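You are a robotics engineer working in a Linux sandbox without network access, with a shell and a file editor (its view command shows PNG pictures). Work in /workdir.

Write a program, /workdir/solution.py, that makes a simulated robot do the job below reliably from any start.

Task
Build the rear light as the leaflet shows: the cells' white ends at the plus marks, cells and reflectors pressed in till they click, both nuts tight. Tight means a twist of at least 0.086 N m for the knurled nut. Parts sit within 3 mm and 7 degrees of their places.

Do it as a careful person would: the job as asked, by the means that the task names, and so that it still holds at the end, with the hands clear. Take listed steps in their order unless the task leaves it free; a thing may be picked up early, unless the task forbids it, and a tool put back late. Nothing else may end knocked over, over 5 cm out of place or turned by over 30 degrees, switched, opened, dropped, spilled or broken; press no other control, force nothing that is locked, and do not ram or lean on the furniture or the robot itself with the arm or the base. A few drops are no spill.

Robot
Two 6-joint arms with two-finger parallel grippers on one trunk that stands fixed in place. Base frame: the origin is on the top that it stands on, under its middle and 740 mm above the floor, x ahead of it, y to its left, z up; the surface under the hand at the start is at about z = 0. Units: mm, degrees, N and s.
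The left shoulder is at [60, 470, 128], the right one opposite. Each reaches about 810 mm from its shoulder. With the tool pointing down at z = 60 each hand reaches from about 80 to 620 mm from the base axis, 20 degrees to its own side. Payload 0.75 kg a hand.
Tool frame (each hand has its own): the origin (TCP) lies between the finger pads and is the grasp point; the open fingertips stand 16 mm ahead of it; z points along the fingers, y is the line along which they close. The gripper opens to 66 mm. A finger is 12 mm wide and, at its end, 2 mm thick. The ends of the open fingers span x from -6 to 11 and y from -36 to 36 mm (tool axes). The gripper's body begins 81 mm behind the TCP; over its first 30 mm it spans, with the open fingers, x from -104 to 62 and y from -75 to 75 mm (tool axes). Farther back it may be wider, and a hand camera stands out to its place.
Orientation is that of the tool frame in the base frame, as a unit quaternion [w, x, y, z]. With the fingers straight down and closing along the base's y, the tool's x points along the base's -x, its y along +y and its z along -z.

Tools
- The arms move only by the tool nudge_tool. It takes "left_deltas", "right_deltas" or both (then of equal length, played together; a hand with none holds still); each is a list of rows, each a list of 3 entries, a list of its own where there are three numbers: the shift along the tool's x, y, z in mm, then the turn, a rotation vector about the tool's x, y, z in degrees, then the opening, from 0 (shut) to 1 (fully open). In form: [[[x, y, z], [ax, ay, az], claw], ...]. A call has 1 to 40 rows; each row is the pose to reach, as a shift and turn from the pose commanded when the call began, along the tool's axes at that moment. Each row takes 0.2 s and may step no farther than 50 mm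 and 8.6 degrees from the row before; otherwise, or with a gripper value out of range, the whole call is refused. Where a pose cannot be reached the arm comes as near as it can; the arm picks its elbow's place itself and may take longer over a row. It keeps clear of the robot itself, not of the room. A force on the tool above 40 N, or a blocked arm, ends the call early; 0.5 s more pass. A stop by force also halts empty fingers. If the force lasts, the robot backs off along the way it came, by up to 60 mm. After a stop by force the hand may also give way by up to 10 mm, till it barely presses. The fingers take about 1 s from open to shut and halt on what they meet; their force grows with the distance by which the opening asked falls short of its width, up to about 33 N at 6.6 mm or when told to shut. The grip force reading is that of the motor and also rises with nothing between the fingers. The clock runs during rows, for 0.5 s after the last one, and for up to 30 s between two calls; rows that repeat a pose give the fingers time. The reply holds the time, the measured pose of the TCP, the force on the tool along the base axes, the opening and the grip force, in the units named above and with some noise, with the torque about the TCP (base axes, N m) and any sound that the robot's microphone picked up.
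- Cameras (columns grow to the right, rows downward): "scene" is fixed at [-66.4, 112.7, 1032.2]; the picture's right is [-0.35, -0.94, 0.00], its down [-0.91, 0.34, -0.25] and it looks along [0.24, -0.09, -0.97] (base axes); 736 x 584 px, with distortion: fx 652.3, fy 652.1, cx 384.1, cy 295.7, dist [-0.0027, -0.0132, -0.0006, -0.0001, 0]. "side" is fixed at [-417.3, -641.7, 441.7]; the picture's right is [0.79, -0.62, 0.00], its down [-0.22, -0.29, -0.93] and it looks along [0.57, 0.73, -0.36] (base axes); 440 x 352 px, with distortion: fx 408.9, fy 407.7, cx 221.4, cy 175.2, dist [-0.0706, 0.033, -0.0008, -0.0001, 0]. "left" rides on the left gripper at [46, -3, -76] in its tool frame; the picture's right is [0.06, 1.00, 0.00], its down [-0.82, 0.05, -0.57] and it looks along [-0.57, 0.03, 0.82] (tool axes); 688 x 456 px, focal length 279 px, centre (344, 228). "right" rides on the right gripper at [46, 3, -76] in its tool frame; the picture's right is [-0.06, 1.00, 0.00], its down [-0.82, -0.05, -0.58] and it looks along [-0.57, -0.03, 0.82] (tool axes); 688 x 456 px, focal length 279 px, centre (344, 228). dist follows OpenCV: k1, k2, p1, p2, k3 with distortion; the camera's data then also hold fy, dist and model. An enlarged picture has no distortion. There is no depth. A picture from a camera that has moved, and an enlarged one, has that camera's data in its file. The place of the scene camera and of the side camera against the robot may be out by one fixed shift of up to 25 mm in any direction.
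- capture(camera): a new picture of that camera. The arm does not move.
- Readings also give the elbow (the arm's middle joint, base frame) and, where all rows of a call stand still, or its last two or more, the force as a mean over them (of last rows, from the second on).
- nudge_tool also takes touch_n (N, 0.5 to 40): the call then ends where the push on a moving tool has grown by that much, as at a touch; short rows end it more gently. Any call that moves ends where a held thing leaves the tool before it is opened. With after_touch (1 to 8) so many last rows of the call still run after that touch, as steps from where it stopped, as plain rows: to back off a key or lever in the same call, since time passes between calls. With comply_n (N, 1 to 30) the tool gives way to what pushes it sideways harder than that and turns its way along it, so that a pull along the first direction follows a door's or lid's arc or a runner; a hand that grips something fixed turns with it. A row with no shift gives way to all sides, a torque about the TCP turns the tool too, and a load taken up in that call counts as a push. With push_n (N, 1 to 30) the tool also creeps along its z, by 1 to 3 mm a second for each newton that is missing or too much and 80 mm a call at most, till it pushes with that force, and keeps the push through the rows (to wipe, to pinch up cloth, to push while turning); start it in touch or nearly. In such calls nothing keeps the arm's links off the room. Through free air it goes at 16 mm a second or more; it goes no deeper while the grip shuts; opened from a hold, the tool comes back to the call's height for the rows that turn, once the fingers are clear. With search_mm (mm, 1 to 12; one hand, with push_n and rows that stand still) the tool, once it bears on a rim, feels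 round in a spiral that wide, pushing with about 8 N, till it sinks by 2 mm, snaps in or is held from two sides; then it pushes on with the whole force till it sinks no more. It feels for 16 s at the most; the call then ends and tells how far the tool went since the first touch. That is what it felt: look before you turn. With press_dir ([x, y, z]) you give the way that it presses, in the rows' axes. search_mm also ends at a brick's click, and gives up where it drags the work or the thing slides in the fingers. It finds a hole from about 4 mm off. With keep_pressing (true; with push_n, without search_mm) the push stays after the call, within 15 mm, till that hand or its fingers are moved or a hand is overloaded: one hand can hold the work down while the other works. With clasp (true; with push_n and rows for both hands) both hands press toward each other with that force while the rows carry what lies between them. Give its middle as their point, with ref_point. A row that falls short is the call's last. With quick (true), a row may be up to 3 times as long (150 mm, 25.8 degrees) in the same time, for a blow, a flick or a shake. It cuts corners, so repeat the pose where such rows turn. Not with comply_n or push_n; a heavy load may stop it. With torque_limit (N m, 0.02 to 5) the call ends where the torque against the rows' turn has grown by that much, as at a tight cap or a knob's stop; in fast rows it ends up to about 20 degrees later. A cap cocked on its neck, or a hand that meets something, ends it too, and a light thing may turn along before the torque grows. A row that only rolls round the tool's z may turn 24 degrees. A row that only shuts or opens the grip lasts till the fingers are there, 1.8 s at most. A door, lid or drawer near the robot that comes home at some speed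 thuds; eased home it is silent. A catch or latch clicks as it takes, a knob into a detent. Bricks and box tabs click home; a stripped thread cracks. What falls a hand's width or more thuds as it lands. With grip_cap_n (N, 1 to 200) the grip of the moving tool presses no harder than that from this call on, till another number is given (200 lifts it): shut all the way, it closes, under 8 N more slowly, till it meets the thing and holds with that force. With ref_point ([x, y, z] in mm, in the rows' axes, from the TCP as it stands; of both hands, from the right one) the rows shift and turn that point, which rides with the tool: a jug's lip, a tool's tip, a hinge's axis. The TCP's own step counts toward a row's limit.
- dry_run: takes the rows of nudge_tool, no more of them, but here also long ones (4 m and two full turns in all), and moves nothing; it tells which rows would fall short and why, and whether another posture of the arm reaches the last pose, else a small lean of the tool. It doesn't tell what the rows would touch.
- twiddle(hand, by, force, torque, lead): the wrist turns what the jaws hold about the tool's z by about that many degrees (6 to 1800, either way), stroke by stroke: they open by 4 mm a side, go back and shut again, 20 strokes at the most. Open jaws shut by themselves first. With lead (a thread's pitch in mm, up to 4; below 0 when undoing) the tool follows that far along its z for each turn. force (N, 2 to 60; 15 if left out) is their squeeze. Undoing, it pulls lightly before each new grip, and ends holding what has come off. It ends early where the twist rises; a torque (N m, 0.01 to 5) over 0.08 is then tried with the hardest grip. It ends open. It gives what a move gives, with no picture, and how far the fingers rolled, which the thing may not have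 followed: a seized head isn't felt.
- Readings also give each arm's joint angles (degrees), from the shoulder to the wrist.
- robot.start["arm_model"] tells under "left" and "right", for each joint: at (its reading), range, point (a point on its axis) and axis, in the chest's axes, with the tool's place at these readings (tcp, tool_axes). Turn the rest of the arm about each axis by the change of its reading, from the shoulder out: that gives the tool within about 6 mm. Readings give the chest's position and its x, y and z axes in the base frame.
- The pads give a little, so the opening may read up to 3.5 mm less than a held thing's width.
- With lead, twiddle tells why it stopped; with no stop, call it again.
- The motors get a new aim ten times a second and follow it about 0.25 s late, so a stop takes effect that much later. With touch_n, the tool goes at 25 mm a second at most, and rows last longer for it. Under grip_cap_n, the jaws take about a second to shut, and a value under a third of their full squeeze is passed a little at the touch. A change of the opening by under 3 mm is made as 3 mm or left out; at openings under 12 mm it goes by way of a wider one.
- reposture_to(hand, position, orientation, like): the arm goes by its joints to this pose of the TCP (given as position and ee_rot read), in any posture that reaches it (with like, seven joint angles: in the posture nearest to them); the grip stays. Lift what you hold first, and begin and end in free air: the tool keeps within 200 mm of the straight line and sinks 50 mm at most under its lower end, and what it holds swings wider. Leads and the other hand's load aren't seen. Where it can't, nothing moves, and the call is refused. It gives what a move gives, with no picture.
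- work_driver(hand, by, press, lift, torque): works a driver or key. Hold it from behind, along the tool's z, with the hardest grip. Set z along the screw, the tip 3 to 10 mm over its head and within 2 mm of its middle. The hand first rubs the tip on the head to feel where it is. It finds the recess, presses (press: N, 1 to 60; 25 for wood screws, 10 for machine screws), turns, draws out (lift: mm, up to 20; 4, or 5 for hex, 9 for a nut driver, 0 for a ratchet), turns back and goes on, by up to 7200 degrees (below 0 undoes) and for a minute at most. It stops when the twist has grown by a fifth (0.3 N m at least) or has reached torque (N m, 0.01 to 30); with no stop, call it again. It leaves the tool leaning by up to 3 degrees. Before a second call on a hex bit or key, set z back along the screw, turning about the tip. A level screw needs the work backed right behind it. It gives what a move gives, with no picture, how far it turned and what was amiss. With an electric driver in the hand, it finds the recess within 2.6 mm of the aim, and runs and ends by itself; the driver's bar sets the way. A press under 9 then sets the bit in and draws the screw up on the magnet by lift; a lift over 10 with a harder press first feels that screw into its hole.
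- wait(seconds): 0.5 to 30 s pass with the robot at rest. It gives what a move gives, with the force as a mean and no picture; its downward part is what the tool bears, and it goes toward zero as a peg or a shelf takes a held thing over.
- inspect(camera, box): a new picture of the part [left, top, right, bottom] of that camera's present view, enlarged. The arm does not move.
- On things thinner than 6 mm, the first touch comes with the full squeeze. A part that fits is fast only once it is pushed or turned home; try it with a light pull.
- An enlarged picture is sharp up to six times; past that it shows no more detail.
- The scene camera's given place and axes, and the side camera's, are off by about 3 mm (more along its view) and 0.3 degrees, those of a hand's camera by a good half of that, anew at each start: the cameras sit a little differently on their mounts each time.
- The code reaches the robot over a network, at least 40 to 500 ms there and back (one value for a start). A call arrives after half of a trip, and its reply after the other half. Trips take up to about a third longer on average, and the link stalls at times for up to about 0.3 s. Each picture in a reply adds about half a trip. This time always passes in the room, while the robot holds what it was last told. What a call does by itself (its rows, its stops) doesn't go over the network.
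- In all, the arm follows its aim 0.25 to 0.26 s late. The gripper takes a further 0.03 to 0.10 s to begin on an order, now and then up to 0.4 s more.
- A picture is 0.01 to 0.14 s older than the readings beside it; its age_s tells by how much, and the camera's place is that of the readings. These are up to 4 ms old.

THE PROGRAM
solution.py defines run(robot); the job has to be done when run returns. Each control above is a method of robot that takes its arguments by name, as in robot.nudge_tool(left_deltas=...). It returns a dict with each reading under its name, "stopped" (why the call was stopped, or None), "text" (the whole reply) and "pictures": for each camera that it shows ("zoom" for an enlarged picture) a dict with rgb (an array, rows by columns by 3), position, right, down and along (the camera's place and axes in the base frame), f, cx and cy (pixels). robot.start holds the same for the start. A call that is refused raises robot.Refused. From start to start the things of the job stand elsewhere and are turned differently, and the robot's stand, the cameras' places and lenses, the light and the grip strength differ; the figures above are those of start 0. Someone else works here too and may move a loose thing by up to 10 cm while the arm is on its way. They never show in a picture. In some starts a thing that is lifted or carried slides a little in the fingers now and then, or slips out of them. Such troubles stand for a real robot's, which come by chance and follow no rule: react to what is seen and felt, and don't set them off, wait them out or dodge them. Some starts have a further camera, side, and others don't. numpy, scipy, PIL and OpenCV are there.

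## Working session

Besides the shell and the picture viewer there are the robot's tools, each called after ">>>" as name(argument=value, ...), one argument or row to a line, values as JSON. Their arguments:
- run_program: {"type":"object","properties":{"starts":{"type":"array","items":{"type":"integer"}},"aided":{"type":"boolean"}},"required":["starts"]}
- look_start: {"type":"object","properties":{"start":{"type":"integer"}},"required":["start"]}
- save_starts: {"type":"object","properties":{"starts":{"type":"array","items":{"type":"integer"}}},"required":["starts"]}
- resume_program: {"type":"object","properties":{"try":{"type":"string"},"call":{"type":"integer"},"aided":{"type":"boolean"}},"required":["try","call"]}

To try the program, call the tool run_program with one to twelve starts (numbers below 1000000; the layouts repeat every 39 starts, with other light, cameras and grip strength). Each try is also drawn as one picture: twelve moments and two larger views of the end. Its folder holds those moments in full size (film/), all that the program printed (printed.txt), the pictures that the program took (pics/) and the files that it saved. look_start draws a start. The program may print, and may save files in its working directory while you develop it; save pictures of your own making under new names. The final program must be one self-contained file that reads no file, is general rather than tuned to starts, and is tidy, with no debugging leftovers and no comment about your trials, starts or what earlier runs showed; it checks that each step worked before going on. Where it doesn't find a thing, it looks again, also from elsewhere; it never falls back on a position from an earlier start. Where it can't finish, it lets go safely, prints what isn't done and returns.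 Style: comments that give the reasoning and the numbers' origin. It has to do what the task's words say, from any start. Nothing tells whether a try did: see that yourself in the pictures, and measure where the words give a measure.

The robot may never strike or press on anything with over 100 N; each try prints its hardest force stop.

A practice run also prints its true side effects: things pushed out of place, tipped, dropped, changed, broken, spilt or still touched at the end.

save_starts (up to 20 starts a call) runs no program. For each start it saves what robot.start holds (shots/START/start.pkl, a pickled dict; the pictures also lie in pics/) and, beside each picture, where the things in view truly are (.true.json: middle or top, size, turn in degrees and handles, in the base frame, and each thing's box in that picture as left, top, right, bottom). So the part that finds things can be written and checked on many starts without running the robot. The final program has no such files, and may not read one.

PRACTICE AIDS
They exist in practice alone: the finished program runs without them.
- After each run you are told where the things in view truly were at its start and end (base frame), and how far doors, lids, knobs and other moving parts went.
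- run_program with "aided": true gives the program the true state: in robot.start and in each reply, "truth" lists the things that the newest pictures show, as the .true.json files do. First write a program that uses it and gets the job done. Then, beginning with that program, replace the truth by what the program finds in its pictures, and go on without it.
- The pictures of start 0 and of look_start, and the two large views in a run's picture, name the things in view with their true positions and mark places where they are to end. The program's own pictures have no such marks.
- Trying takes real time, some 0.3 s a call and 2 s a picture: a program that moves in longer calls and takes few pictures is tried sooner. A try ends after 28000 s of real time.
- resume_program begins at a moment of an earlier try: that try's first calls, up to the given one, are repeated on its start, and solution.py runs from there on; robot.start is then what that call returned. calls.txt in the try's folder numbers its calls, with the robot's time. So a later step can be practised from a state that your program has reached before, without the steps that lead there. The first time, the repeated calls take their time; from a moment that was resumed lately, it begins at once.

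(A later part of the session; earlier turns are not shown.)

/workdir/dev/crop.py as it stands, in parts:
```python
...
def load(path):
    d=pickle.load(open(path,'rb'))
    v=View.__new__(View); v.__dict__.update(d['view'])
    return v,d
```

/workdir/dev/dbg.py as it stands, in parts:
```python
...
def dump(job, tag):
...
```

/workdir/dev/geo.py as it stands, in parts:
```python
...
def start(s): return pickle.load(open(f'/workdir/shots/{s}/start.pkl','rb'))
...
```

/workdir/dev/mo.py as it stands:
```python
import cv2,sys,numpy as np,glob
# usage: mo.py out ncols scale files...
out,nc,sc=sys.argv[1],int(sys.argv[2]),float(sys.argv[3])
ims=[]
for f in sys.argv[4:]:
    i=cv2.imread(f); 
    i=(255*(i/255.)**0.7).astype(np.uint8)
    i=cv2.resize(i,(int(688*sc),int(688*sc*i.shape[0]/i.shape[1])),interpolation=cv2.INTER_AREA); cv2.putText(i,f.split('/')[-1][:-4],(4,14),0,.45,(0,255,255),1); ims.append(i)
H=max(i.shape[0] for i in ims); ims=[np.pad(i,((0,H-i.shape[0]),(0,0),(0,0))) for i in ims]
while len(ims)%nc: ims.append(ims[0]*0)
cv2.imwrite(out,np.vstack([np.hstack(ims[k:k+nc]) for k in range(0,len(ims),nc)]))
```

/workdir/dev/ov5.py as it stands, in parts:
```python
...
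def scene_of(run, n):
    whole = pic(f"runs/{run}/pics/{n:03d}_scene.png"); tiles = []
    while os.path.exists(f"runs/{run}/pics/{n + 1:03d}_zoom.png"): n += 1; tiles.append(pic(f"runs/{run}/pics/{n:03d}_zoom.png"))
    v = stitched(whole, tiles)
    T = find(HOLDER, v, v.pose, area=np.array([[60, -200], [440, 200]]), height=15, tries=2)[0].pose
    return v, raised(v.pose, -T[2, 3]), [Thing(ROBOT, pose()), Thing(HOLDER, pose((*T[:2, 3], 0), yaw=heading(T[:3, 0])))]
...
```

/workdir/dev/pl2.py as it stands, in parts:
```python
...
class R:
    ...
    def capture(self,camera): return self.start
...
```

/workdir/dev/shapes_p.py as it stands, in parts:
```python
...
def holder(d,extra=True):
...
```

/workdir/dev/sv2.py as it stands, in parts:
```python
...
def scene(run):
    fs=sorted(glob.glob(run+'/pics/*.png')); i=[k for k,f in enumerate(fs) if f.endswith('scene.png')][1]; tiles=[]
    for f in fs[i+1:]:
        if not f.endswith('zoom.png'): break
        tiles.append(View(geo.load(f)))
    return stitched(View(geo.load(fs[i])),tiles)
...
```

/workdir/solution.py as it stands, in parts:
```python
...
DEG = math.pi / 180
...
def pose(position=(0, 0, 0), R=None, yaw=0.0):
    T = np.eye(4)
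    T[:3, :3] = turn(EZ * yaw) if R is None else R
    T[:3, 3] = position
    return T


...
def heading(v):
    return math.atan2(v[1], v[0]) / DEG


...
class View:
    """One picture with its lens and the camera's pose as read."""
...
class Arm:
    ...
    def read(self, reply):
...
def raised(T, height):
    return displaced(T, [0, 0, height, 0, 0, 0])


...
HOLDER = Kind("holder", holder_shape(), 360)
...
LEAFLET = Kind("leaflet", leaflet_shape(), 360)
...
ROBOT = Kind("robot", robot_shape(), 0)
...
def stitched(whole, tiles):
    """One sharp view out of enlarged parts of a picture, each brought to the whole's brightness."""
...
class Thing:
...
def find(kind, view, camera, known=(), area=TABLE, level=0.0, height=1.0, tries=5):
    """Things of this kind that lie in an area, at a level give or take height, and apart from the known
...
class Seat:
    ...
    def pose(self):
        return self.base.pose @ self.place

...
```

```bash
cd /workdir && cat src/e_scene.py | sed -n 1,175p
```

```text
# ----------------------------------------------------------------------------------------
# Finding the things on the table.
# ----------------------------------------------------------------------------------------
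class Kind:
    """A sort of thing. It looks the same after a turn by period (0: after any turn)."""

    def __init__(self, name, shape, period, count=1, rest=0.0, near=None):
        self.name, self.shape, self.period, self.count, self.rest = name, shape, period, count, rest
        self.upright, self.fallen, self.ways, self.roll = self, None, [self], 0
        self.near = near or shape                                # its shape in enlarged pictures from a hand
        self.size = np.linalg.norm(shape.points[:, :2], axis=1).max()
        self.top = max(centre[2] + half[2] for centre, half in shape.boxes)
        self.pitch = float(np.clip(self.size / 16, 1, 4))        # mm a pixel, for sliding it over the table
        steps = max(1, round(period * DEG * self.size / (2.5 * self.pitch)))
        self.yaws = np.arange(steps) * period / steps

    def may_fall(self, shape, period, roll):
        """A part that slips from the fingers may land rolled over by so many degrees, and then shows this shape."""
        self.fallen = Kind("overturned " + self.name, shape, period, self.count)
        self.fallen.upright, self.fallen.roll = self, roll
        self.ways.append(self.fallen)


HOLDER = Kind("holder", holder_shape(), 360)
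TRAY = Kind("tray", tray_shape(), 180)
LEAFLET = Kind("leaflet", leaflet_shape(), 360)
BOARD = Kind("diode board", board_shape(), 360)
CUP = Kind("mirror cup", cup_shape(), 0, near=cup_shape(True))
CELL = Kind("cell", cell_shape(), 360, 2, rest=7.0)
COVER = Kind("cover", cover_shape(), 180)
NUT = Kind("knurled nut", nut_shape(), 0, 2, near=nut_shape(True))
REFLECTOR = Kind("reflector", reflector_shape(), 180, 2, near=reflector_shape(True))
ROBOT = Kind("robot", robot_shape(), 0)
BOARD.may_fall(board_back_shape(), 360, 180)
CUP.may_fall(cup_back_shape(), 0, 180)
NUT.may_fall(nut_side_shape(), 180, 90)
REFLECTOR.may_fall(reflector_back_shape(), 180, 180)
LEAFLET.yaws = np.arange(-40, 41, 2)                             # it faces the robot
TABLE = np.array([[-70, -550], [630, 490]])                      # what the hands reach of the top


def stitched(whole, tiles):
    """One sharp view out of enlarged parts of a picture, each brought to the whole's brightness."""
    f = float(np.median([tile.f for tile in tiles]))
    corners = np.array([(np.array([[0, 0], tile.size]) - tile.centre) * f / tile.f for tile in tiles])
    centre = -corners[:, 0].min(0)
    size = tuple(np.ceil(corners[:, 1].max(0) + centre).astype(int))
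    rgb, clear = np.zeros((*size[::-1], 3), np.uint8), np.zeros(size[::-1], np.uint8)
    for tile in tiles:
        grid = np.stack(np.meshgrid(*(np.arange(4, n, 8.0) for n in tile.size)), -1)
        rays = np.dstack([(grid - tile.centre) / tile.f, np.ones(grid.shape[:2])]) * 100
        gain = whole.colours(whole.project(rays)).mean((0, 1)) / tile.colours(grid).mean((0, 1))
        warp = np.c_[np.eye(2) * f / tile.f, centre - tile.centre * f / tile.f]
        inside = cv2.warpAffine(np.pad(tile.clear[2:-2, 2:-2], 2), warp, size) > 0
        rgb[inside] = np.clip(cv2.warpAffine(tile.rgb, warp, size, flags=cv2.INTER_CUBIC)[inside] * gain, 0, 255)
        clear[inside] = 1
    right, down, along, position = whole.pose[:3].T
    view = View(dict(rgb=rgb, f=f, cx=centre[0], cy=centre[1], right=right, down=down, along=along, position=position))
    view.clear = clear
    return view


def scene_view(robot):
    """The table in the scene camera, enlarged piece by piece to about 0.6 mm a pixel."""
    whole = View(robot.capture(camera="scene")["pictures"]["scene"])
    x, y = np.meshgrid(*(np.arange(low, high + 1, 20) for low, high in TABLE.T))
    points = carry(inverse(whole.pose), np.c_[x.ravel(), y.ravel(), np.zeros(x.size)])
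    pixels = whole.project(points)
    pixels = pixels[whole.shows(pixels, 0)]
    size = np.round(whole.size / np.clip(np.median(points[:, 2]) / whole.f / 0.6, 2, 5))
    low, high = pixels.min(0), pixels.max(0)
    count = np.ceil((high - low - 8) / (size - 8)).astype(int)
    tiles = []
    for left in np.linspace(low[0], high[0] - size[0], count[0]):
        for top in np.linspace(low[1], high[1] - size[1], count[1]):
            corner = np.floor([left, top])
            if ((pixels > corner + 4) & (pixels < corner + size - 4)).all(1).sum() > 8:
                box = [int(v) for v in (*corner, *(corner + size))]
                tiles.append(View(robot.inspect(camera="scene", box=box)["pictures"]["zoom"]))
    return stitched(whole, tiles)


def resting_freedom(kind, T, shift, yaw, height, tilt):
    """The twists of a thing that lies at T (camera's frame). A cell may lean on the tray."""
    if kind is CELL:
        return freedom(T, (shift, shift, height + 2), (0, tilt + 6, yaw), T[:3, 3])
    return freedom(T, (shift, shift, height), (tilt, tilt, yaw if kind.period else 0), T[:3, 3])


def likeliest_way(kind, T, view, height, tilt):
    """How a small part at T (camera's frame) lies, which is hard to tell from afar: its kind, and a turn of T."""
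    options = []
    for lying in kind.ways:
        for turned in (pose(yaw=yaw) for yaw in lying.yaws):
            fit = search(lying.near, T @ turned, view, resting_freedom(lying, T @ turned, 3, 4, height, tilt))
            options.append((fit.share, lying, turned))
    return max(options, key=lambda option: option[0])[1:]


class Thing:
    def __init__(self, kind, T, quality=1.0):
        self.kind, self.pose, self.quality = kind, T, quality

    @property
    def top(self):
        return max(carry(self.pose, centre)[2] + np.abs(self.pose[2, :3]) @ half
                   for centre, half in self.kind.shape.boxes)

    def distance(self, points):
        return self.kind.shape.distance(carry(inverse(self.pose), points))

    def covers(self, point, eye):
        """Whether the point lies in this thing, or behind it as seen from eye."""
        point, eye = carry(inverse(self.pose), [point, eye])
        shape = self.kind.shape
        return shape.distance(point[None])[0] < 1 or shape.hides(point[None], eye, 0)[0]


def occluders(things, camera):
    return [(thing.kind.shape, inverse(camera) @ thing.pose) for thing in things]


def find(kind, view, camera, known=(), area=TABLE, level=0.0, height=1.0, tries=5):
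    """Things of this kind that lie in an area, at a level give or take height, and apart from the known
    ones. The best come first."""
    half = max(0.09 * camera[2, 3], 40)      # the slant of the view changes little over such a square
    counts = np.ceil((area[1] - area[0]) / (2 * half)).astype(int)
    likely, tilt = [], 5 if level else 0.4   # off the table a thing may lie askew
    shape = kind.near if kind is REFLECTOR and level > WALL_Z else kind.shape        # there it is red on red
    for cell in np.ndindex(*counts):
        middle = area[0] + (np.array(cell) + 0.5) * (area[1] - area[0]) / counts
        likely += likely_poses(shape, level + kind.rest, kind.yaws, kind.pitch, view, camera, middle, half)
    found = []
    for score, T in sorted(likely, key=lambda pair: -pair[0]):
        middle = np.r_[T[:2, 3], level + 10]
        if any(norm(T[:2, 3] - other.pose[:2, 3]) < 0.5 * kind.size for other in found) or any(
                thing.covers(middle, camera[:3, 3]) for thing in known if thing.kind is not TRAY):
            continue
        fits = []
        for yaw in (0, 180) if kind.upright in (HOLDER, BOARD) else (0,):        # these look much alike both ways
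            seen = inverse(camera) @ T @ pose(yaw=yaw)
            fits.append(search(shape, seen, view, resting_freedom(kind, seen, 1.5 * kind.pitch, 4, height, tilt)))
        fit = max(fits, key=lambda fit: fit.count)
        shown = shape.seen_from(inverse(fit.pose)[:3, 3])[4]
        share = min(fit.share, 1.3 * fit.count / max(shown.sum(), len(shown) / 3))
        found.append(Thing(kind, camera @ fit.pose, (share + score) / 2 * (fit.strain < 7)))
        if len(found) == tries:
            break
    apart = []
    for thing in sorted(found, key=lambda thing: -thing.quality):
        if all(other.distance(thing.pose[None, :3, 3])[0] > 4 for other in apart):
            apart.append(thing)
    return apart
```

```bash
cd /workdir && nproc; ls -d runs/05[0-9]_* runs/06* | tr '\n' ' '; ls runs/061_start143; ls shots/0 shots/0/pics 2>/dev/null | head -20; python3 -c "
import json,glob
for f in glob.glob('shots/0/**/*scene.true.json', recursive=True):
    d=json.load(open(f)); print([t for t in (d if isinstance(d,list) else d['things']) if 'leaflet' in t['name']])
"
```

```text
2
runs/050_start112 runs/050_start113 runs/050_start114 runs/050_start115 runs/050_start116 runs/050_start117 runs/050_start118 runs/050_start119 runs/050_start120 runs/050_start121 runs/050_start122 runs/050_start123 runs/051_start100 runs/051_start101 runs/051_start102 runs/051_start103 runs/052_start102 runs/053_start102 runs/054_start102 runs/055_start104 runs/055_start106 runs/055_start107 runs/056_start104 runs/056_start106 runs/056_start107 runs/056_start108 runs/057_start100 runs/058_start124 runs/058_start125 runs/058_start126 runs/058_start127 runs/058_start128 runs/058_start129 runs/058_start130 runs/058_start131 runs/058_start132 runs/058_start133 runs/058_start134 runs/058_start135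 runs/059_start124 runs/059_start126 runs/060_start124 runs/060_start127 runs/060_start129 runs/061_start136 runs/061_start137 runs/061_start138 runs/061_start139 runs/061_start140 runs/061_start141 runs/061_start142 runs/061_start143 runs/061_start144 runs/061_start145 runs/061_start146 runs/061_start147 calls.txt
film
film.png
pics
printed.txt
solution.py
shots/0:
pics
start.pkl

shots/0/pics:
000_left.json
000_left.png
000_left.true.json
000_right.json
000_right.png
000_right.true.json
000_scene.json
000_scene.png
000_scene.true.json
000_side.json
000_side.png
000_side.true.json
[{'name': 'rear light leaflet', 'centre': [588.0, 78.0, 133.0], 'size': [420.0, 193.0, 265.0], 'yaw': -95.0, 'tilt': 0, 'foot_top_z': [0.0, 265.0], 'box': [81, -11, 403, 143]}]
```

```bash
cd /workdir && cat > dev/lf1.py <<'E'
__name__ = "x"
exec(open('solution.py').read())
import pickle, json, time, sys, glob, os
from PIL import Image
def pic(p):
    d = json.load(open(p.replace('.png', '.json'))); d["rgb"] = np.array(Image.open(p).convert("RGB")); return d
def surveys(D):
    out = []
    for p in sorted(glob.glob(D + '/pics/*_scene.png'), key=lambda p: int(p.split('/')[-1].split('_')[0]))[1:]:
        n0 = int(p.split('/')[-1].split('_')[0]); zs = []
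        for n in range(n0 + 1, n0 + 30):
            z = D + f'/pics/{n:03d}_zoom.png'
            if not os.path.exists(z): break
            zs.append(z)
        if zs: out.append((p, zs))
    return out
def view_of(sv): return stitched(View(pic(sv[0])), [View(pic(z)) for z in sv[1]])
def true_leaflet(s):
    for f in glob.glob(f'shots/{s % 39}/pics/*.true.json'):
        d = json.load(open(f))
        for t in (d if isinstance(d, list) else d['things']):
            if 'leaflet' in t['name']:
                yaw = t['yaw'] + 90
                return np.array(t['centre'][:2]) - 96.5 * np.array([math.cos(yaw * DEG), math.sin(yaw * DEG)]), yaw
    return None, None
RUNS = sorted(glob.glob('runs/049_*') + glob.glob('runs/050_*') + glob.glob('runs/058_*') + glob.glob('runs/061_*'))
if __name__ == "x" and len(sys.argv) > 1 and sys.argv[0].endswith('lf1.py'):
    for D in RUNS[int(sys.argv[1])::2]:
        s = int(D.split('start')[1]); sv = surveys(D); v = view_of(sv[0])
        H = find(HOLDER, v, v.pose, area=np.array([[60, -200], [440, 200]]), height=15, tries=2)[0].pose
        cam = raised(v.pose, -H[2, 3]); holder = Thing(HOLDER, pose((*H[:2, 3], 0), yaw=heading(H[:3, 0])))
        pickle.dump((holder.pose, cam), open(f'dev/lf_{s}.pkl', 'wb'))
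        g = find(LEAFLET, v, cam, [Thing(ROBOT, pose()), holder])
        xy, yaw = true_leaflet(s)
        print(s, "cam", v.pose[:3, 3].round().astype(int).tolist(), "holder", H[:2, 3].round().astype(int).tolist(), "true", None if xy is None else (xy.round().astype(int).tolist(), yaw), "found", [(t.pose[:2, 3].round().astype(int).tolist(), round(heading(t.pose[:3, 0])), round(float(t.quality), 2)) for t in g[:2]], flush=True)
E
(OMP_NUM_THREADS=1 python3 dev/lf1.py 0 > dev/lf0.txt 2>&1 &  OMP_NUM_THREADS=1 python3 dev/lf1.py 1 > dev/lf1.txt 2>&1; wait); sort -n dev/lf0.txt dev/lf1.txt
```

```text
100 cam [-70, 17, 1016] holder [213, 9] true ([441, -27], 4.0) found [([445, -26], 4, 0.83), ([433, 146], 4, 0.53)]
101 cam [10, 93, 1095] holder [305, 16] true ([536, -70], -5.0) found [([532, -64], -5, 0.83), ([547, 108], -5, 0.5)]
102 cam [16, 231, 1007] holder [256, 63] true ([431, 131], 5.0) found [([428, 134], 5, 0.81), ([412, 306], 5, 0.48)]
103 cam [-14, -170, 1007] holder [259, -39] true ([477, -112], 10.0) found [([478, -108], 10, 0.82), ([506, -271], 10, 0.44)]
104 cam [-152, -74, 1054] holder [315, 16] true ([462, 70], 8.0) found [([470, 75], 8, 0.82), ([-64, -197], 1, 0.67)]
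105 cam [53, 145, 1425] holder [268, 67] true ([477, -77], 7.0) found [([487, -69], 6, 0.81), ([44, 155], 0, 0.5)]
106 cam [-72, -155, 1003] holder [208, 55] true ([388, -25], -12.0) found [([388, -31], -12, 0.82), ([359, -172], -12, 0.49)]
107 cam [-266, -289, 1313] holder [262, -40] true None found [([455, 34], 4, 0.82), ([37, -40], 0, 0.51)]
108 cam [-68, -107, 1019] holder [206, 7] true ([409, 70], 11.0) found [([407, 66], 11, 0.81), ([374, 239], 11, 0.51)]
109 cam [-14, 272, 1065] holder [258, -43] true None found [([472, -125], -14, 0.82), ([514, 42], -14, 0.48)]
110 cam [-34, -212, 1053] holder [308, 9] true ([477, 76], -9.0) found [([478, 78], -9, 0.74), ([84, 146], 0, 0.56)]
111 cam [171, 48, 1437] holder [309, 7] true ([518, 77], 8.0) found [([518, 73], 8, 0.82), ([494, 247], 8, 0.55)]
112 cam [-139, -17, 1011] holder [201, 9] true ([427, -54], 5.0) found [([419, -54], 5, 0.83), ([405, 119], 5, 0.47)]
113 cam [-4, 40, 1074] holder [251, 63] true ([482, 125], -3.0) found [([474, 128], -3, 0.82), ([482, 304], -3, 0.56)]
114 cam [-88, 53, 933] holder [310, 16] true ([510, -45], -5.0) found [([513, -37], -5, 0.82), ([526, 135], -4, 0.49)]
115 cam [60, 92, 1062] holder [316, 13] true ([519, -97], 4.0) found [([526, -93], 4, 0.83), ([92, -144], 0, 0.49)]
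116 cam [529, 74, 1049] holder [315, 12] true ([483, -32], 1.0) found [([487, -29], 1, 0.77), ([61, 173], -36, 0.47)]
117 cam [-130, -299, 1358] holder [256, 64] true ([492, 86], -5.0) found [([490, 91], -6, 0.82), ([506, 266], -5, 0.52)]
118 cam [-80, -32, 1054] holder [201, 19] true ([430, -7], 0.0) found [([423, 1], 0, 0.82), ([61, -90], 0, 0.55)]
119 cam [46, -48, 1004] holder [310, 6] true ([533, -47], 7.0) found [([535, -50], 7, 0.82), ([85, 146], 0, 0.59)]
120 cam [60, -256, 913] holder [258, 13] true ([510, -26], 0.0) found [([508, -23], 0, 0.84), ([508, 153], 0, 0.52)]
121 cam [264, 30, 1105] holder [300, 13] true ([537, -62], 2.0) found [([527, -57], 2, 0.82), ([-63, 216], 0, 0.65)]
122 cam [-36, -258, 1117] holder [265, -45] true None found [([465, -25], 3, 0.82), ([456, 150], 3, 0.46)]
123 cam [10, 316, 1017] holder [264, 56] true ([483, -39], -2.0) found [([488, -45], -2, 0.82), ([483, -190], -2, 0.44)]
124 cam [-81, 188, 1463] holder [264, 57] true ([464, -58], 7.0) found [([469, -61], 7, 0.81), ([39, 152], 0, 0.49)]
125 cam [3, -15, 1074] holder [268, 6] true ([488, 52], 0.0) found [([499, 46], 0, 0.83), ([44, -148], 0, 0.42)]
126 cam [-66, 114, 1059] holder [258, 58] true ([483, 52], -8.0) found [([483, 51], -8, 0.83), ([508, 223], -8, 0.5)]
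127 cam [-81, -280, 1036] holder [314, 8] true ([533, -80], 1.0) found [([539, -82], 1, 0.83), ([89, 145], 0, 0.56)]
128 cam [25, -121, 982] holder [313, 12] true ([532, -84], 10.0) found [([537, -80], 10, 0.82), ([88, 151], 0, 0.58)]
129 cam [22, -259, 1034] holder [315, -48] true None found [([533, -105], 6, 0.83), ([90, 131], 0, 0.57)]
130 cam [-130, 23, 999] holder [251, 60] true ([478, -47], 0.0) found [([468, -47], 0, 0.86), ([468, 126], 0, 0.47)]
131 cam [-227, -86, 1367] holder [254, 4] true ([461, 31], -4.0) found [([455, 23], -4, 0.83), ([468, 198], -4, 0.5)]
132 cam [-128, -200, 966] holder [156, 59] true ([395, 88], -6.0) found [([393, 89], -6, 0.85), ([-82, 188], 35, 0.53)]
133 cam [300, -244, 1007] holder [307, -44] true ([502, -10], -9.0) found [([499, -13], -9, 0.81), ([94, 232], -33, 0.51)]
134 cam [43, 211, 1042] holder [262, -44] true ([496, 47], 1.0) found [([498, 44], 2, 0.82), ([494, 216], 2, 0.48)]
135 cam [130, 99, 1041] holder [255, 58] true ([499, 32], 6.0) found [([495, 33], 6, 0.82), ([30, 138], 0, 0.53)]
136 cam [-21, -236, 1031] holder [258, -49] true ([444, -130], 3.0) found [([444, -141], 3, 0.82), ([34, -57], 0, 0.49)]
137 cam [92, 187, 930] holder [311, 15] true ([530, -96], -7.0) found [([532, -102], -6, 0.81), ([87, -140], 0, 0.53)]
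138 cam [47, 44, 1016] holder [311, 14] true ([518, -105], -4.0) found [([521, -100], -4, 0.83), ([87, -146], 0, 0.49)]
139 cam [-391, -604, 633] holder [222, 11] true ([441, -27], 4.0) found [([459, -25], 4, 0.82), ([216, 392], -22, 0.57)]
140 cam [826, -462, 760] holder [314, 5] true ([536, -70], -5.0) found [([604, 100], -5, 0.65), ([221, 84], 24, 0.57)]
141 cam [35, -151, 996] holder [259, 71] true ([431, 131], 5.0) found [([431, 141], 5, 0.81), ([35, 135], 0, 0.51)]
142 cam [-189, -323, 1295] holder [264, -43] true ([477, -112], 10.0) found [([484, -114], 10, 0.83), ([511, -270], 10, 0.43)]
143 cam [702, -570, 672] holder [306, 8] true ([462, 70], 8.0) found [([498, 81], -2, 0.6), ([355, -149], 7, 0.57)]
144 cam [-1, -16, 1074] holder [257, 56] true ([477, -77], 7.0) found [([476, -78], 7, 0.82), ([456, 94], 7, 0.52)]
145 cam [6, -42, 1036] holder [205, 65] true ([388, -25], -12.0) found [([384, -21], -12, 0.82), ([420, 151], -12, 0.55)]
146 cam [-83, -170, 1096] holder [264, -45] true None found [([456, 29], 5, 0.82), ([441, 204], 5, 0.48)]
147 cam [-144, 182, 982] holder [210, 12] true ([409, 70], 11.0) found [([412, 71], 11, 0.83), ([440, -75], 11, 0.45)]
```

```bash
cd /workdir && python3 dev/mo.py dev/a.png 2 0.9 runs/061_start140/pics/009_scene.png runs/061_start143/pics/009_scene.png; ls runs/061_start140/pics | grep -E "_(left|right|scene)\.png" | sort -n | head -12; sed -n '/^class Shape/,/^def /p' solution.py | head -120
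```

```text
000_left.png
000_right.png
000_scene.png
009_scene.png
018_left.png
019_left.png
022_left.png
025_left.png
029_left.png
032_left.png
036_left.png
057_left.png
class Shape:
    """Points along a thing's edges, and boxes that stand for its bulk.

    An OUTLINE point lies on a rounded edge between two faces and counts while just one of them
    faces the camera. A MARK is a border on one face. A FLANK lies on a cylinder's axis and
    stands for one of its two sides. Each has the direction that leads off the thing.
    """

    def __init__(self, rough=0.2):
        self.points = np.zeros((0, 15))     # place, tangent, two normals, radius, kind, tone
        self.boxes = []
        self.rough = rough                  # how far the true edges may stray from these

    def add(self, places, tangent, first, second, radius, kind, tone):
        rows = np.zeros((len(places), 15))
        rows[:, :3], rows[:, 3:6], rows[:, 6:9], rows[:, 9:12] = places, tangent, first, second
        rows[:, 12:] = radius, kind, tone
        self.points = np.vstack([self.points, rows])

    def line(self, a, b, first, second, kind, tone, radius=0.0, count=None):
        a, b = np.array(a, float), np.array(b, float)
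        count = count or int(np.clip(round(norm(b - a) / 1.5), 2, 36))
        along = (np.arange(count)[:, None] + 0.8) / (count + 0.6)
        self.add(a + along * (b - a), unit(b - a), first, second, radius, kind, tone)

    def ring(self, centre, size, face, kind, tone, radius=0.0, count=40, hole=False):
        a = unit(np.cross(face, EY))
        t = (np.arange(count)[:, None] + 0.5) * 2 * math.pi / count
        out = np.cos(t) * a + np.sin(t) * np.cross(face, a)
        self.add(np.array(centre) + out * (size - radius) - face * radius, np.cross(face, out), face,
                 -out if hole else out, radius, kind, tone)

    def flanks(self, a, b, size, tone, count=None):
        for side in (EX, -EX):
            self.line(a, b, side, side, FLANK, tone, size, count)

    def border(self, corners, z, kind, tone, radius=0.0, face=EZ, count=None):
        """The sides of a level polygon whose corners run anticlockwise."""
        corners = np.c_[corners, np.full(len(corners), z)]
        for a, b in zip(corners, np.roll(corners, -1, 0)):
            out = unit(np.cross(b - a, EZ))
            inward = (out + face) * radius
            self.line(a - inward, b - inward, face, out, kind, tone, radius, count)

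    def band(self, corners, z, tone, count):
        """The lower end of a colour on the sides of an upright prism."""
        corners = np.c_[corners, np.full(len(corners), z)]
        for a, b in zip(corners, np.roll(corners, -1, 0)):
            self.line(a, b, unit(np.cross(b - a, EZ)), -EZ, MARK, tone, count=count)

    def uprights(self, half_x, half_y, low, high, tone, radius, count):
        for x, y in rectangle(0, 0, half_x - radius, half_y - radius):
            self.line((x, y, low), (x, y, high), np.sign(x) * EX, np.sign(y) * EY, OUTLINE, tone, radius, count)

    def solid(self, centre, half_x, half_y, low, high):
        self.boxes.append((np.array([centre[0], centre[1], (low + high) / 2]),
                           np.array([half_x, half_y, (high - low) / 2])))

    def round_solid(self, centre, size, low, high):
        for a in (20, 45, 70):
            self.solid(centre, size * math.cos(a * DEG), size * math.sin(a * DEG), low, high)

    def distance(self, points):
        """From each point to the nearest box; below zero inside."""
        centres, halves = np.transpose(self.boxes, (1, 0, 2))
        beyond = np.abs(points[:, None] - centres) - halves
        return (np.linalg.norm(np.maximum(beyond, 0), axis=2) + np.minimum(beyond.max(2), 0)).min(1)

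    def hides(self, points, eye, margin):
        """Which of the points lie behind this shape's boxes, grown by margin, as seen from eye."""
        hidden = np.zeros(len(points), bool)
        ray = eye - points
        ray[np.abs(ray) < 1e-6] = 1e-6
        for centre, half in self.boxes:
            a, b = (centre - half - margin - points) / ray, (centre + half + margin - points) / ray
            enter, leave = np.minimum(a, b).max(1), np.maximum(a, b).min(1)
            hidden |= (enter < leave) & (enter > 0) & (enter < 1)
        return hidden

    def seen_from(self, eye):
        """Places, tangents, outward directions and tones of all points, and which of them show."""
        P = self.points
        kind, first, second = P[:, 13], P[:, 6:9], P[:, 9:12]
        sight = unit(eye - P[:, :3])
        a, b = (sight * first).sum(1), (sight * second).sum(1)
        across = unit(np.cross(P[:, 3:6], sight))
        lean = np.where((kind == MARK)[:, None], second, first + second)
        sign = np.where(kind == FLANK, first[:, 0], np.sign((across * lean).sum(1)))
        out = across * sign[:, None]
        places = P[:, :3] + out * P[:, 12:13]
        shown = np.where(kind == MARK, a > 0.15, (kind == FLANK) | (a * b < 0))
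        return places, P[:, 3:6], out, P[:, 14].astype(int), shown & ~self.hides(places, eye, 0.2)


def rectangle(x, y, half_x, half_y):
```

View /workdir/dev/a.png

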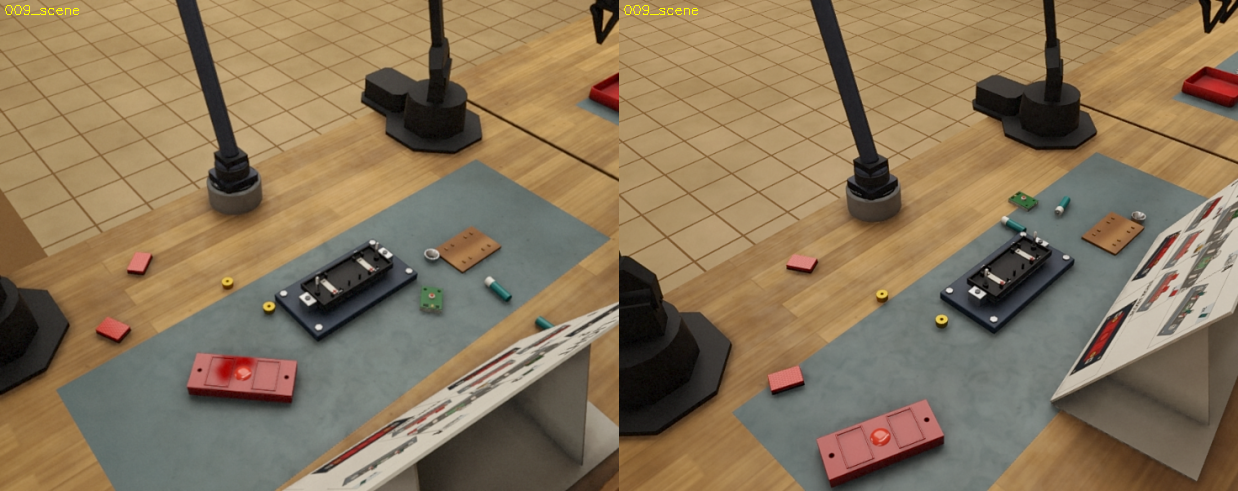

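```bash
cd /workdir && python3 dev/mo.py dev/a.png 2 0.8 runs/061_start140/pics/019_left.png runs/061_start143/pics/019_left.png runs/061_start145/pics/$(ls runs/061_start145/pics | grep -E "_(left|right)\.png" | sort -n | sed -n 4p) runs/061_start140/pics/032_left.png; sed -n '/^def likely_poses/,/^def /p' solution.py
```

```text
def likely_poses(shape, height, yaws, pitch, view, camera, middle, half):
    """Slides the shape, standing at this height, over a square of the table. Gives (score, pose) pairs."""
    size = np.linalg.norm(shape.points[:, :2], axis=1).max()
    centre = np.array([*middle, (shape.points[:, 2].max() + shape.points[:, 2].min()) / 2 + height])
    flat, shown = from_above(view, camera, centre, half + 1.2 * size + 20, pitch)
    if not shown.any():
        return []
    gx, gy = (g * shown[..., None] for g in gradients(flat.rgb, 2.0))
    n, maps, scores = math.ceil(half / pitch), {}, []
    for yaw in yaws:
        T = inverse(flat.pose) @ pose((*middle, height), yaw=yaw)
        _, pixels, normals, tones = visible_edges(shape, T, flat)
        every = max(1, len(pixels) // 60)
        pixels = np.clip(np.round(pixels[::every]), n, len(shown) - n - 1).astype(int)
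        total = np.zeros((2 * n + 1, 2 * n + 1), np.float32)
        for (x, y), normal, tone in zip(pixels, normals[::every], tones[::every]):
            key = tone, round(heading(normal) / 22.5) % 16
            if key not in maps:
                maps[key] = likeness(gx * math.cos(key[1] * 22.5 * DEG) + gy * math.sin(key[1] * 22.5 * DEG), tone)
            total += maps[key][y - n:y + n + 1, x - n:x + n + 1]
        scores.append(total / max(len(pixels), 1))
    best, turned = np.max(scores, 0), np.argmax(scores, 0)
    peaks = (best == cv2.dilate(best, np.ones((7, 7)))) & (best > 0.15)
    return [(best[i, j], pose((*(middle + pitch * np.array([j - n, n - i])), height), yaw=yaws[turned[i, j]]))
            for i, j in zip(*np.nonzero(peaks))]

# ----------------------------------------------------------------------------------------
# The things. All sizes were measured in enlarged camera pictures. The holder's frame stands on
# the table under the middle of the housing, x toward the plus marks and y along its length.
# A part's frame lies in the middle of its underside, a cell's in the middle of its axis.
# ----------------------------------------------------------------------------------------
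PLATE_Z, FLOOR_Z, WALL_Z, PEG_Z, STUD_Z = 13.8, 30.0, 37.9, 41.8, 66.5
BOARD_TOP, COVER_TOP, FRAME_TOP, TRAY_Z = 8.6, 19.1, 21.1, 6.0
CELL_Y, STUD_Y, FRAME_Y = 38.0, 61.0, 33.0
PLATE = (55, 105)                            # half the width and the length of the holder's plate
TIP_Z = 16.2                                 # the fingertips, ahead of the TCP


def hexagon(x, y, size):
```

View /workdir/dev/a.png

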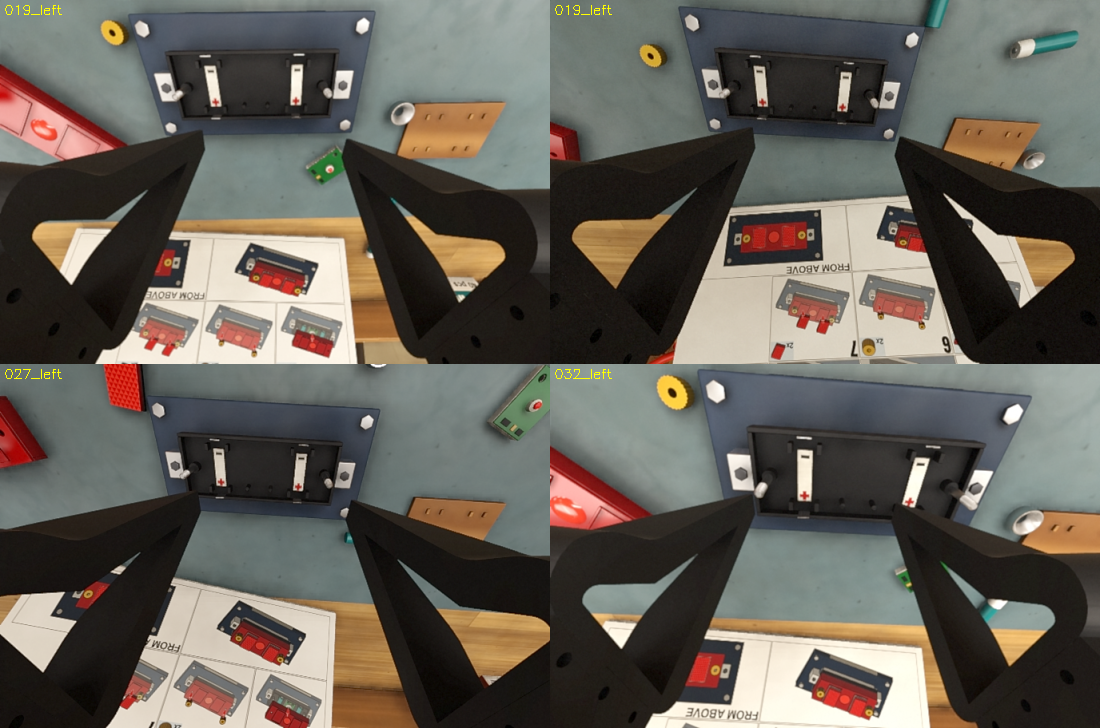

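```bash
cd /workdir && grep -n reposture runs/061_start136/calls.txt; ls runs/061_start136/film; head -5 runs/061_start136/calls.txt
```

```text
1:1 0.9 s reposture_to
4:4 10.1 s reposture_to
19:19 47.3 s reposture_to
29:29 74.6 s reposture_to
79:79 148.6 s reposture_to
85:85 156.0 s reposture_to
386:386 689.1 s reposture_to
405:405 713.8 s reposture_to
507:507 919.7 s reposture_to
522:522 941.3 s reposture_to
542:542 971.4 s reposture_to
00_0s.png
01_59s.png
02_100s.png
03_139s.png
04_203s.png
05_287s.png
06_402s.png
07_551s.png
08_754s.png
09_888s.png
10_1030s.png
11_1204s.png
1 0.9 s reposture_to
2 1.8 s nudge_tool
3 9.2 s nudge_tool
4 10.1 s reposture_to
5 11.1 s nudge_tool
```

View /workdir/runs/061_start136/film.png

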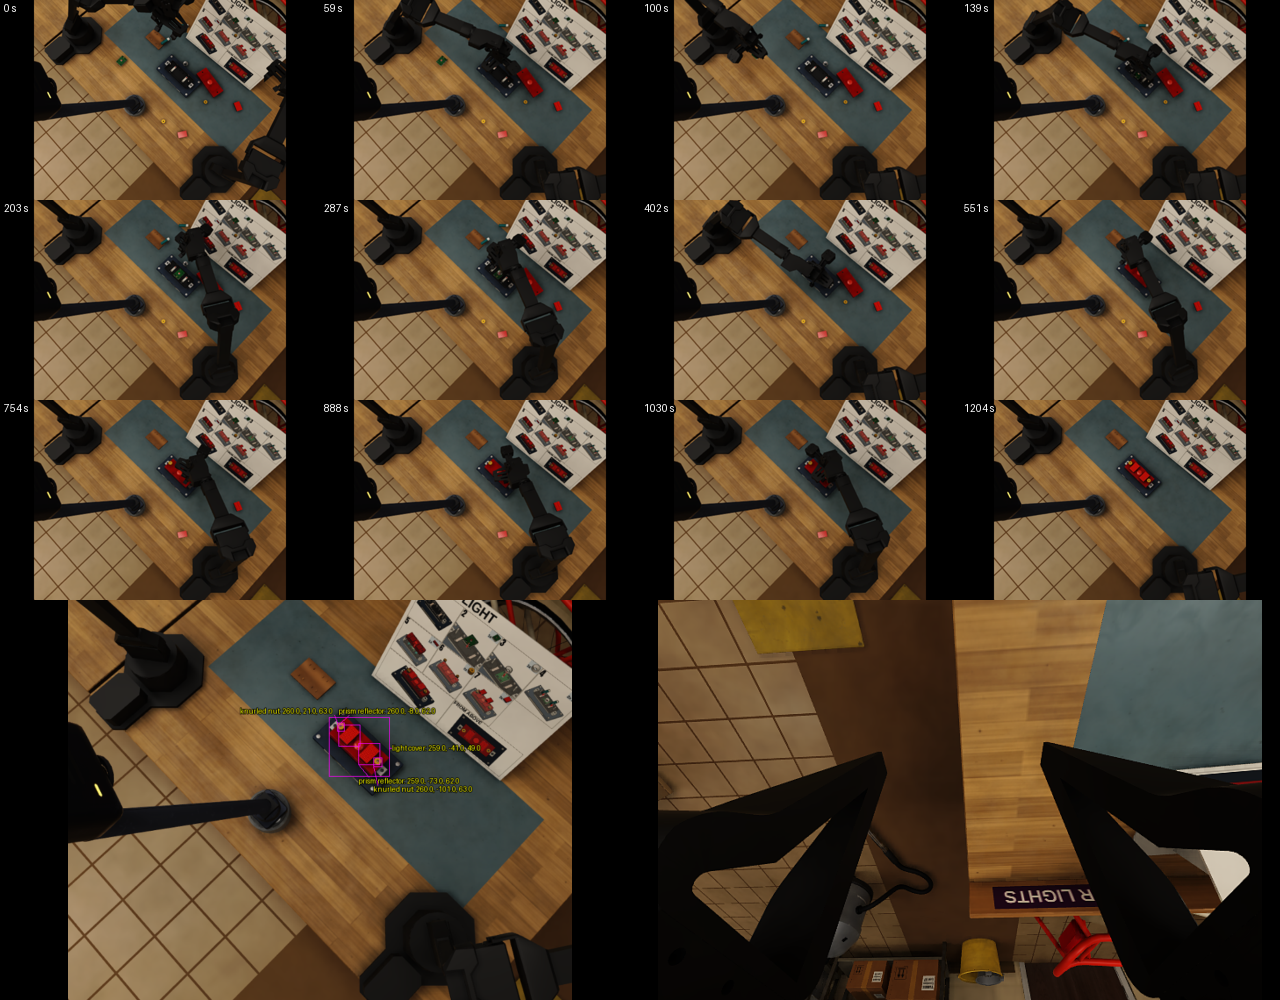

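```bash
cd /workdir && sed -n '72,90p;376,408p;492,546p' runs/061_start136/calls.txt | awk '{printf "%s %s %s; ", $1, $2, substr($4,1,4)} END {print ""}'
```

```text
72 139.3 nudg; 73 140.6 nudg; 74 141.7 nudg; 75 142.9 nudg; 76 144.4 nudg; 77 145.6 nudg; 78 147.7 nudg; 79 148.6 repo; 80 149.9 nudg; 81 151.0 nudg; 82 152.2 nudg; 83 152.3 capt; 84 152.8 insp; 85 156.0 repo; 86 157.1 nudg; 87 165.5 nudg; 88 173.2 nudg; 89 173.4 capt; 90 173.8 capt; 376 664.7 nudg; 377 665.8 nudg; 378 666.9 nudg; 379 675.0 nudg; 380 676.1 nudg; 381 679.7 nudg; 382 680.8 nudg; 383 684.9 nudg; 384 686.0 nudg; 385 688.1 nudg; 386 689.1 repo; 387 690.2 nudg; 388 691.5 nudg; 389 691.8 capt; 390 692.2 insp; 391 695.9 nudg; 392 698.0 nudg; 393 699.0 nudg; 394 700.1 nudg; 395 701.1 nudg; 396 702.6 nudg; 397 704.0 nudg; 398 705.1 nudg; 399 706.2 nudg; 400 707.2 nudg; 401 708.3 nudg; 402 709.5 nudg; 403 710.7 nudg; 404 712.8 nudg; 405 713.8 repo; 406 714.9 nudg; 407 716.1 nudg; 408 716.4 capt; 492 862.1 nudg; 493 868.0 nudg; 494 869.1 nudg; 495 872.7 nudg; 496 873.8 nudg; 497 887.9 nudg; 498 889.1 nudg; 499 890.2 nudg; 500 902.3 nudg; 501 903.4 nudg; 502 907.0 nudg; 503 908.1 nudg; 504 915.5 nudg; 505 916.6 nudg; 506 918.8 nudg; 507 919.7 repo; 508 921.1 nudg; 509 922.2 nudg; 510 922.5 capt; 511 923.0 insp; 512 927.1 nudg; 513 928.6 nudg; 514 930.1 nudg; 515 931.4 nudg; 516 932.6 nudg; 517 933.7 nudg; 518 934.9 nudg; 519 937.1 nudg; 520 938.2 nudg; 521 940.3 nudg; 522 941.3 repo; 523 942.2 nudg; 524 943.3 nudg; 525 943.5 capt; 526 944.0 insp; 527 946.0 nudg; 528 954.6 nudg; 529 955.9 nudg; 530 956.1 capt; 531 956.8 insp; 532 958.4 nudg; 533 959.6 nudg; 534 961.5 nudg; 535 962.9 nudg; 536 964.2 nudg; 537 965.3 nudg; 538 966.5 nudg; 539 967.4 nudg; 540 968.6 nudg; 541 970.5 nudg; 542 971.4 repo; 543 973.0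 nudg; 544 978.2 nudg; 545 978.4 capt; 546 978.7 insp; 
```

```bash
cd /workdir && cat > solution.py <<'E'
def run(robot):
    print(robot.start["text"])
    for c in ("right", "scene"):
        robot.capture(camera=c)
E
python3 dev/mo.py dev/a.png 3 0.6 $(ls runs/061_start136/pics/*.png | awk -F/ '{n=$4+0; if (n>=520 && n<=580) print}' | sort -t/ -k4 -n | head -9)
```

```text
(no output)
```

>>> resume_program(
  try="061_start136",
  call=538,
)

```text
start 136: the program ran to its end; ended at 967 s after 2 calls; force stops 1, the hardest at 58 N; side effects: rl reflector2 is still touched; picture: runs/062_start136/film.png
truly, at the start (base frame, mm): diode board middle [111.0, 219.0, 7.0], turned 93.0 degrees; mirror cup middle [328.0, -20.0, 5.0], turned -47.0 degrees; light cover middle [342.0, -173.0, 11.0], turned -101.0 degrees; battery cell middle [474.0, 134.0, 7.0], turned -135.0 degrees; prism reflector middle [66.0, -255.0, 5.0], turned 56.0 degrees; knurled nut middle [256.0, -225.0, 6.0], turned -96.0 degrees; battery cell middle [341.0, 137.0, 13.0], turned -99.0 degrees; prism reflector middle [353.0, -351.0, 5.0], turned -26.0 degrees; knurled nut middle [45.0, -148.0, 6.0], turned -115.0 degrees; rear light leaflet middle [540.0, -125.0, 133.0], turned -87.0 degrees
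truly, at the end (base frame, mm): diode board middle [260.0, -41.0, 37.0], turned -90.0 degrees; mirror cup middle [261.0, -40.0, 44.0], turned -44.0 degrees; light cover middle [259.0, -41.0, 49.0], turned -90.0 degrees; battery cell middle [260.0, -78.0, 40.0], turned -89.0 degrees; prism reflector middle [66.0, -255.0, 5.0], turned 56.0 degrees; knurled nut middle [260.0, 21.0, 63.0], turned -78.0 degrees; battery cell middle [259.0, -2.0, 39.0], turned -90.0 degrees; prism reflector middle [353.0, -349.0, 5.0], turned -26.0 degrees; knurled nut middle [260.0, -101.0, 63.0], turned -97.0 degrees; rear light leaflet middle [540.0, -125.0, 133.0], turned -87.0 degrees
time: 966.5
left_position: [309.6, 651.8, 251.8]
left_ee_rot: [0.006, -0.01, 1.0, -0.003]
left_ft_force: [-0.1, -0.1, -0.1]
left_torque: [0.0, 0.01, -0.01]
left_opening: 66.0
left_gripper_force: 0.0
left_joint angles: [-36.5, -9.7, 0.0, 96.4, 0.6, 93.0, -35.3]
left_elbow: [66.0, 475.0, 433.9]
right_position: [356.3, -351.2, 20.5]
right_ee_rot: [-0.004, 0.204, 0.979, -0.005]
right_ft_force: [-2.7, -0.9, -0.6]
right_torque: [0.2, -0.19, -0.05]
right_opening: 41.9
right_gripper_force: 30.1
right_joint angles: [21.9, 7.1, 0.0, 124.2, -0.2, 49.4, 45.6]
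right_elbow: [149.0, -434.1, 418.0]
right joints allow a turn about the tool's z of: [130.0, -220.0]
chest position: [0.0, 0.1, 127.9]
chest axes: [[1.0, 0.0, 0.0], [0.0, 1.0, 0.0], [0.0, 0.0, 1.0]]
stops so far: 1, the hardest at 58 N
stopped in row 1 (right hand): the force on the tool passed its limit at 58 N (the readings are from after the stop); the commanded pose is now the measured one
```

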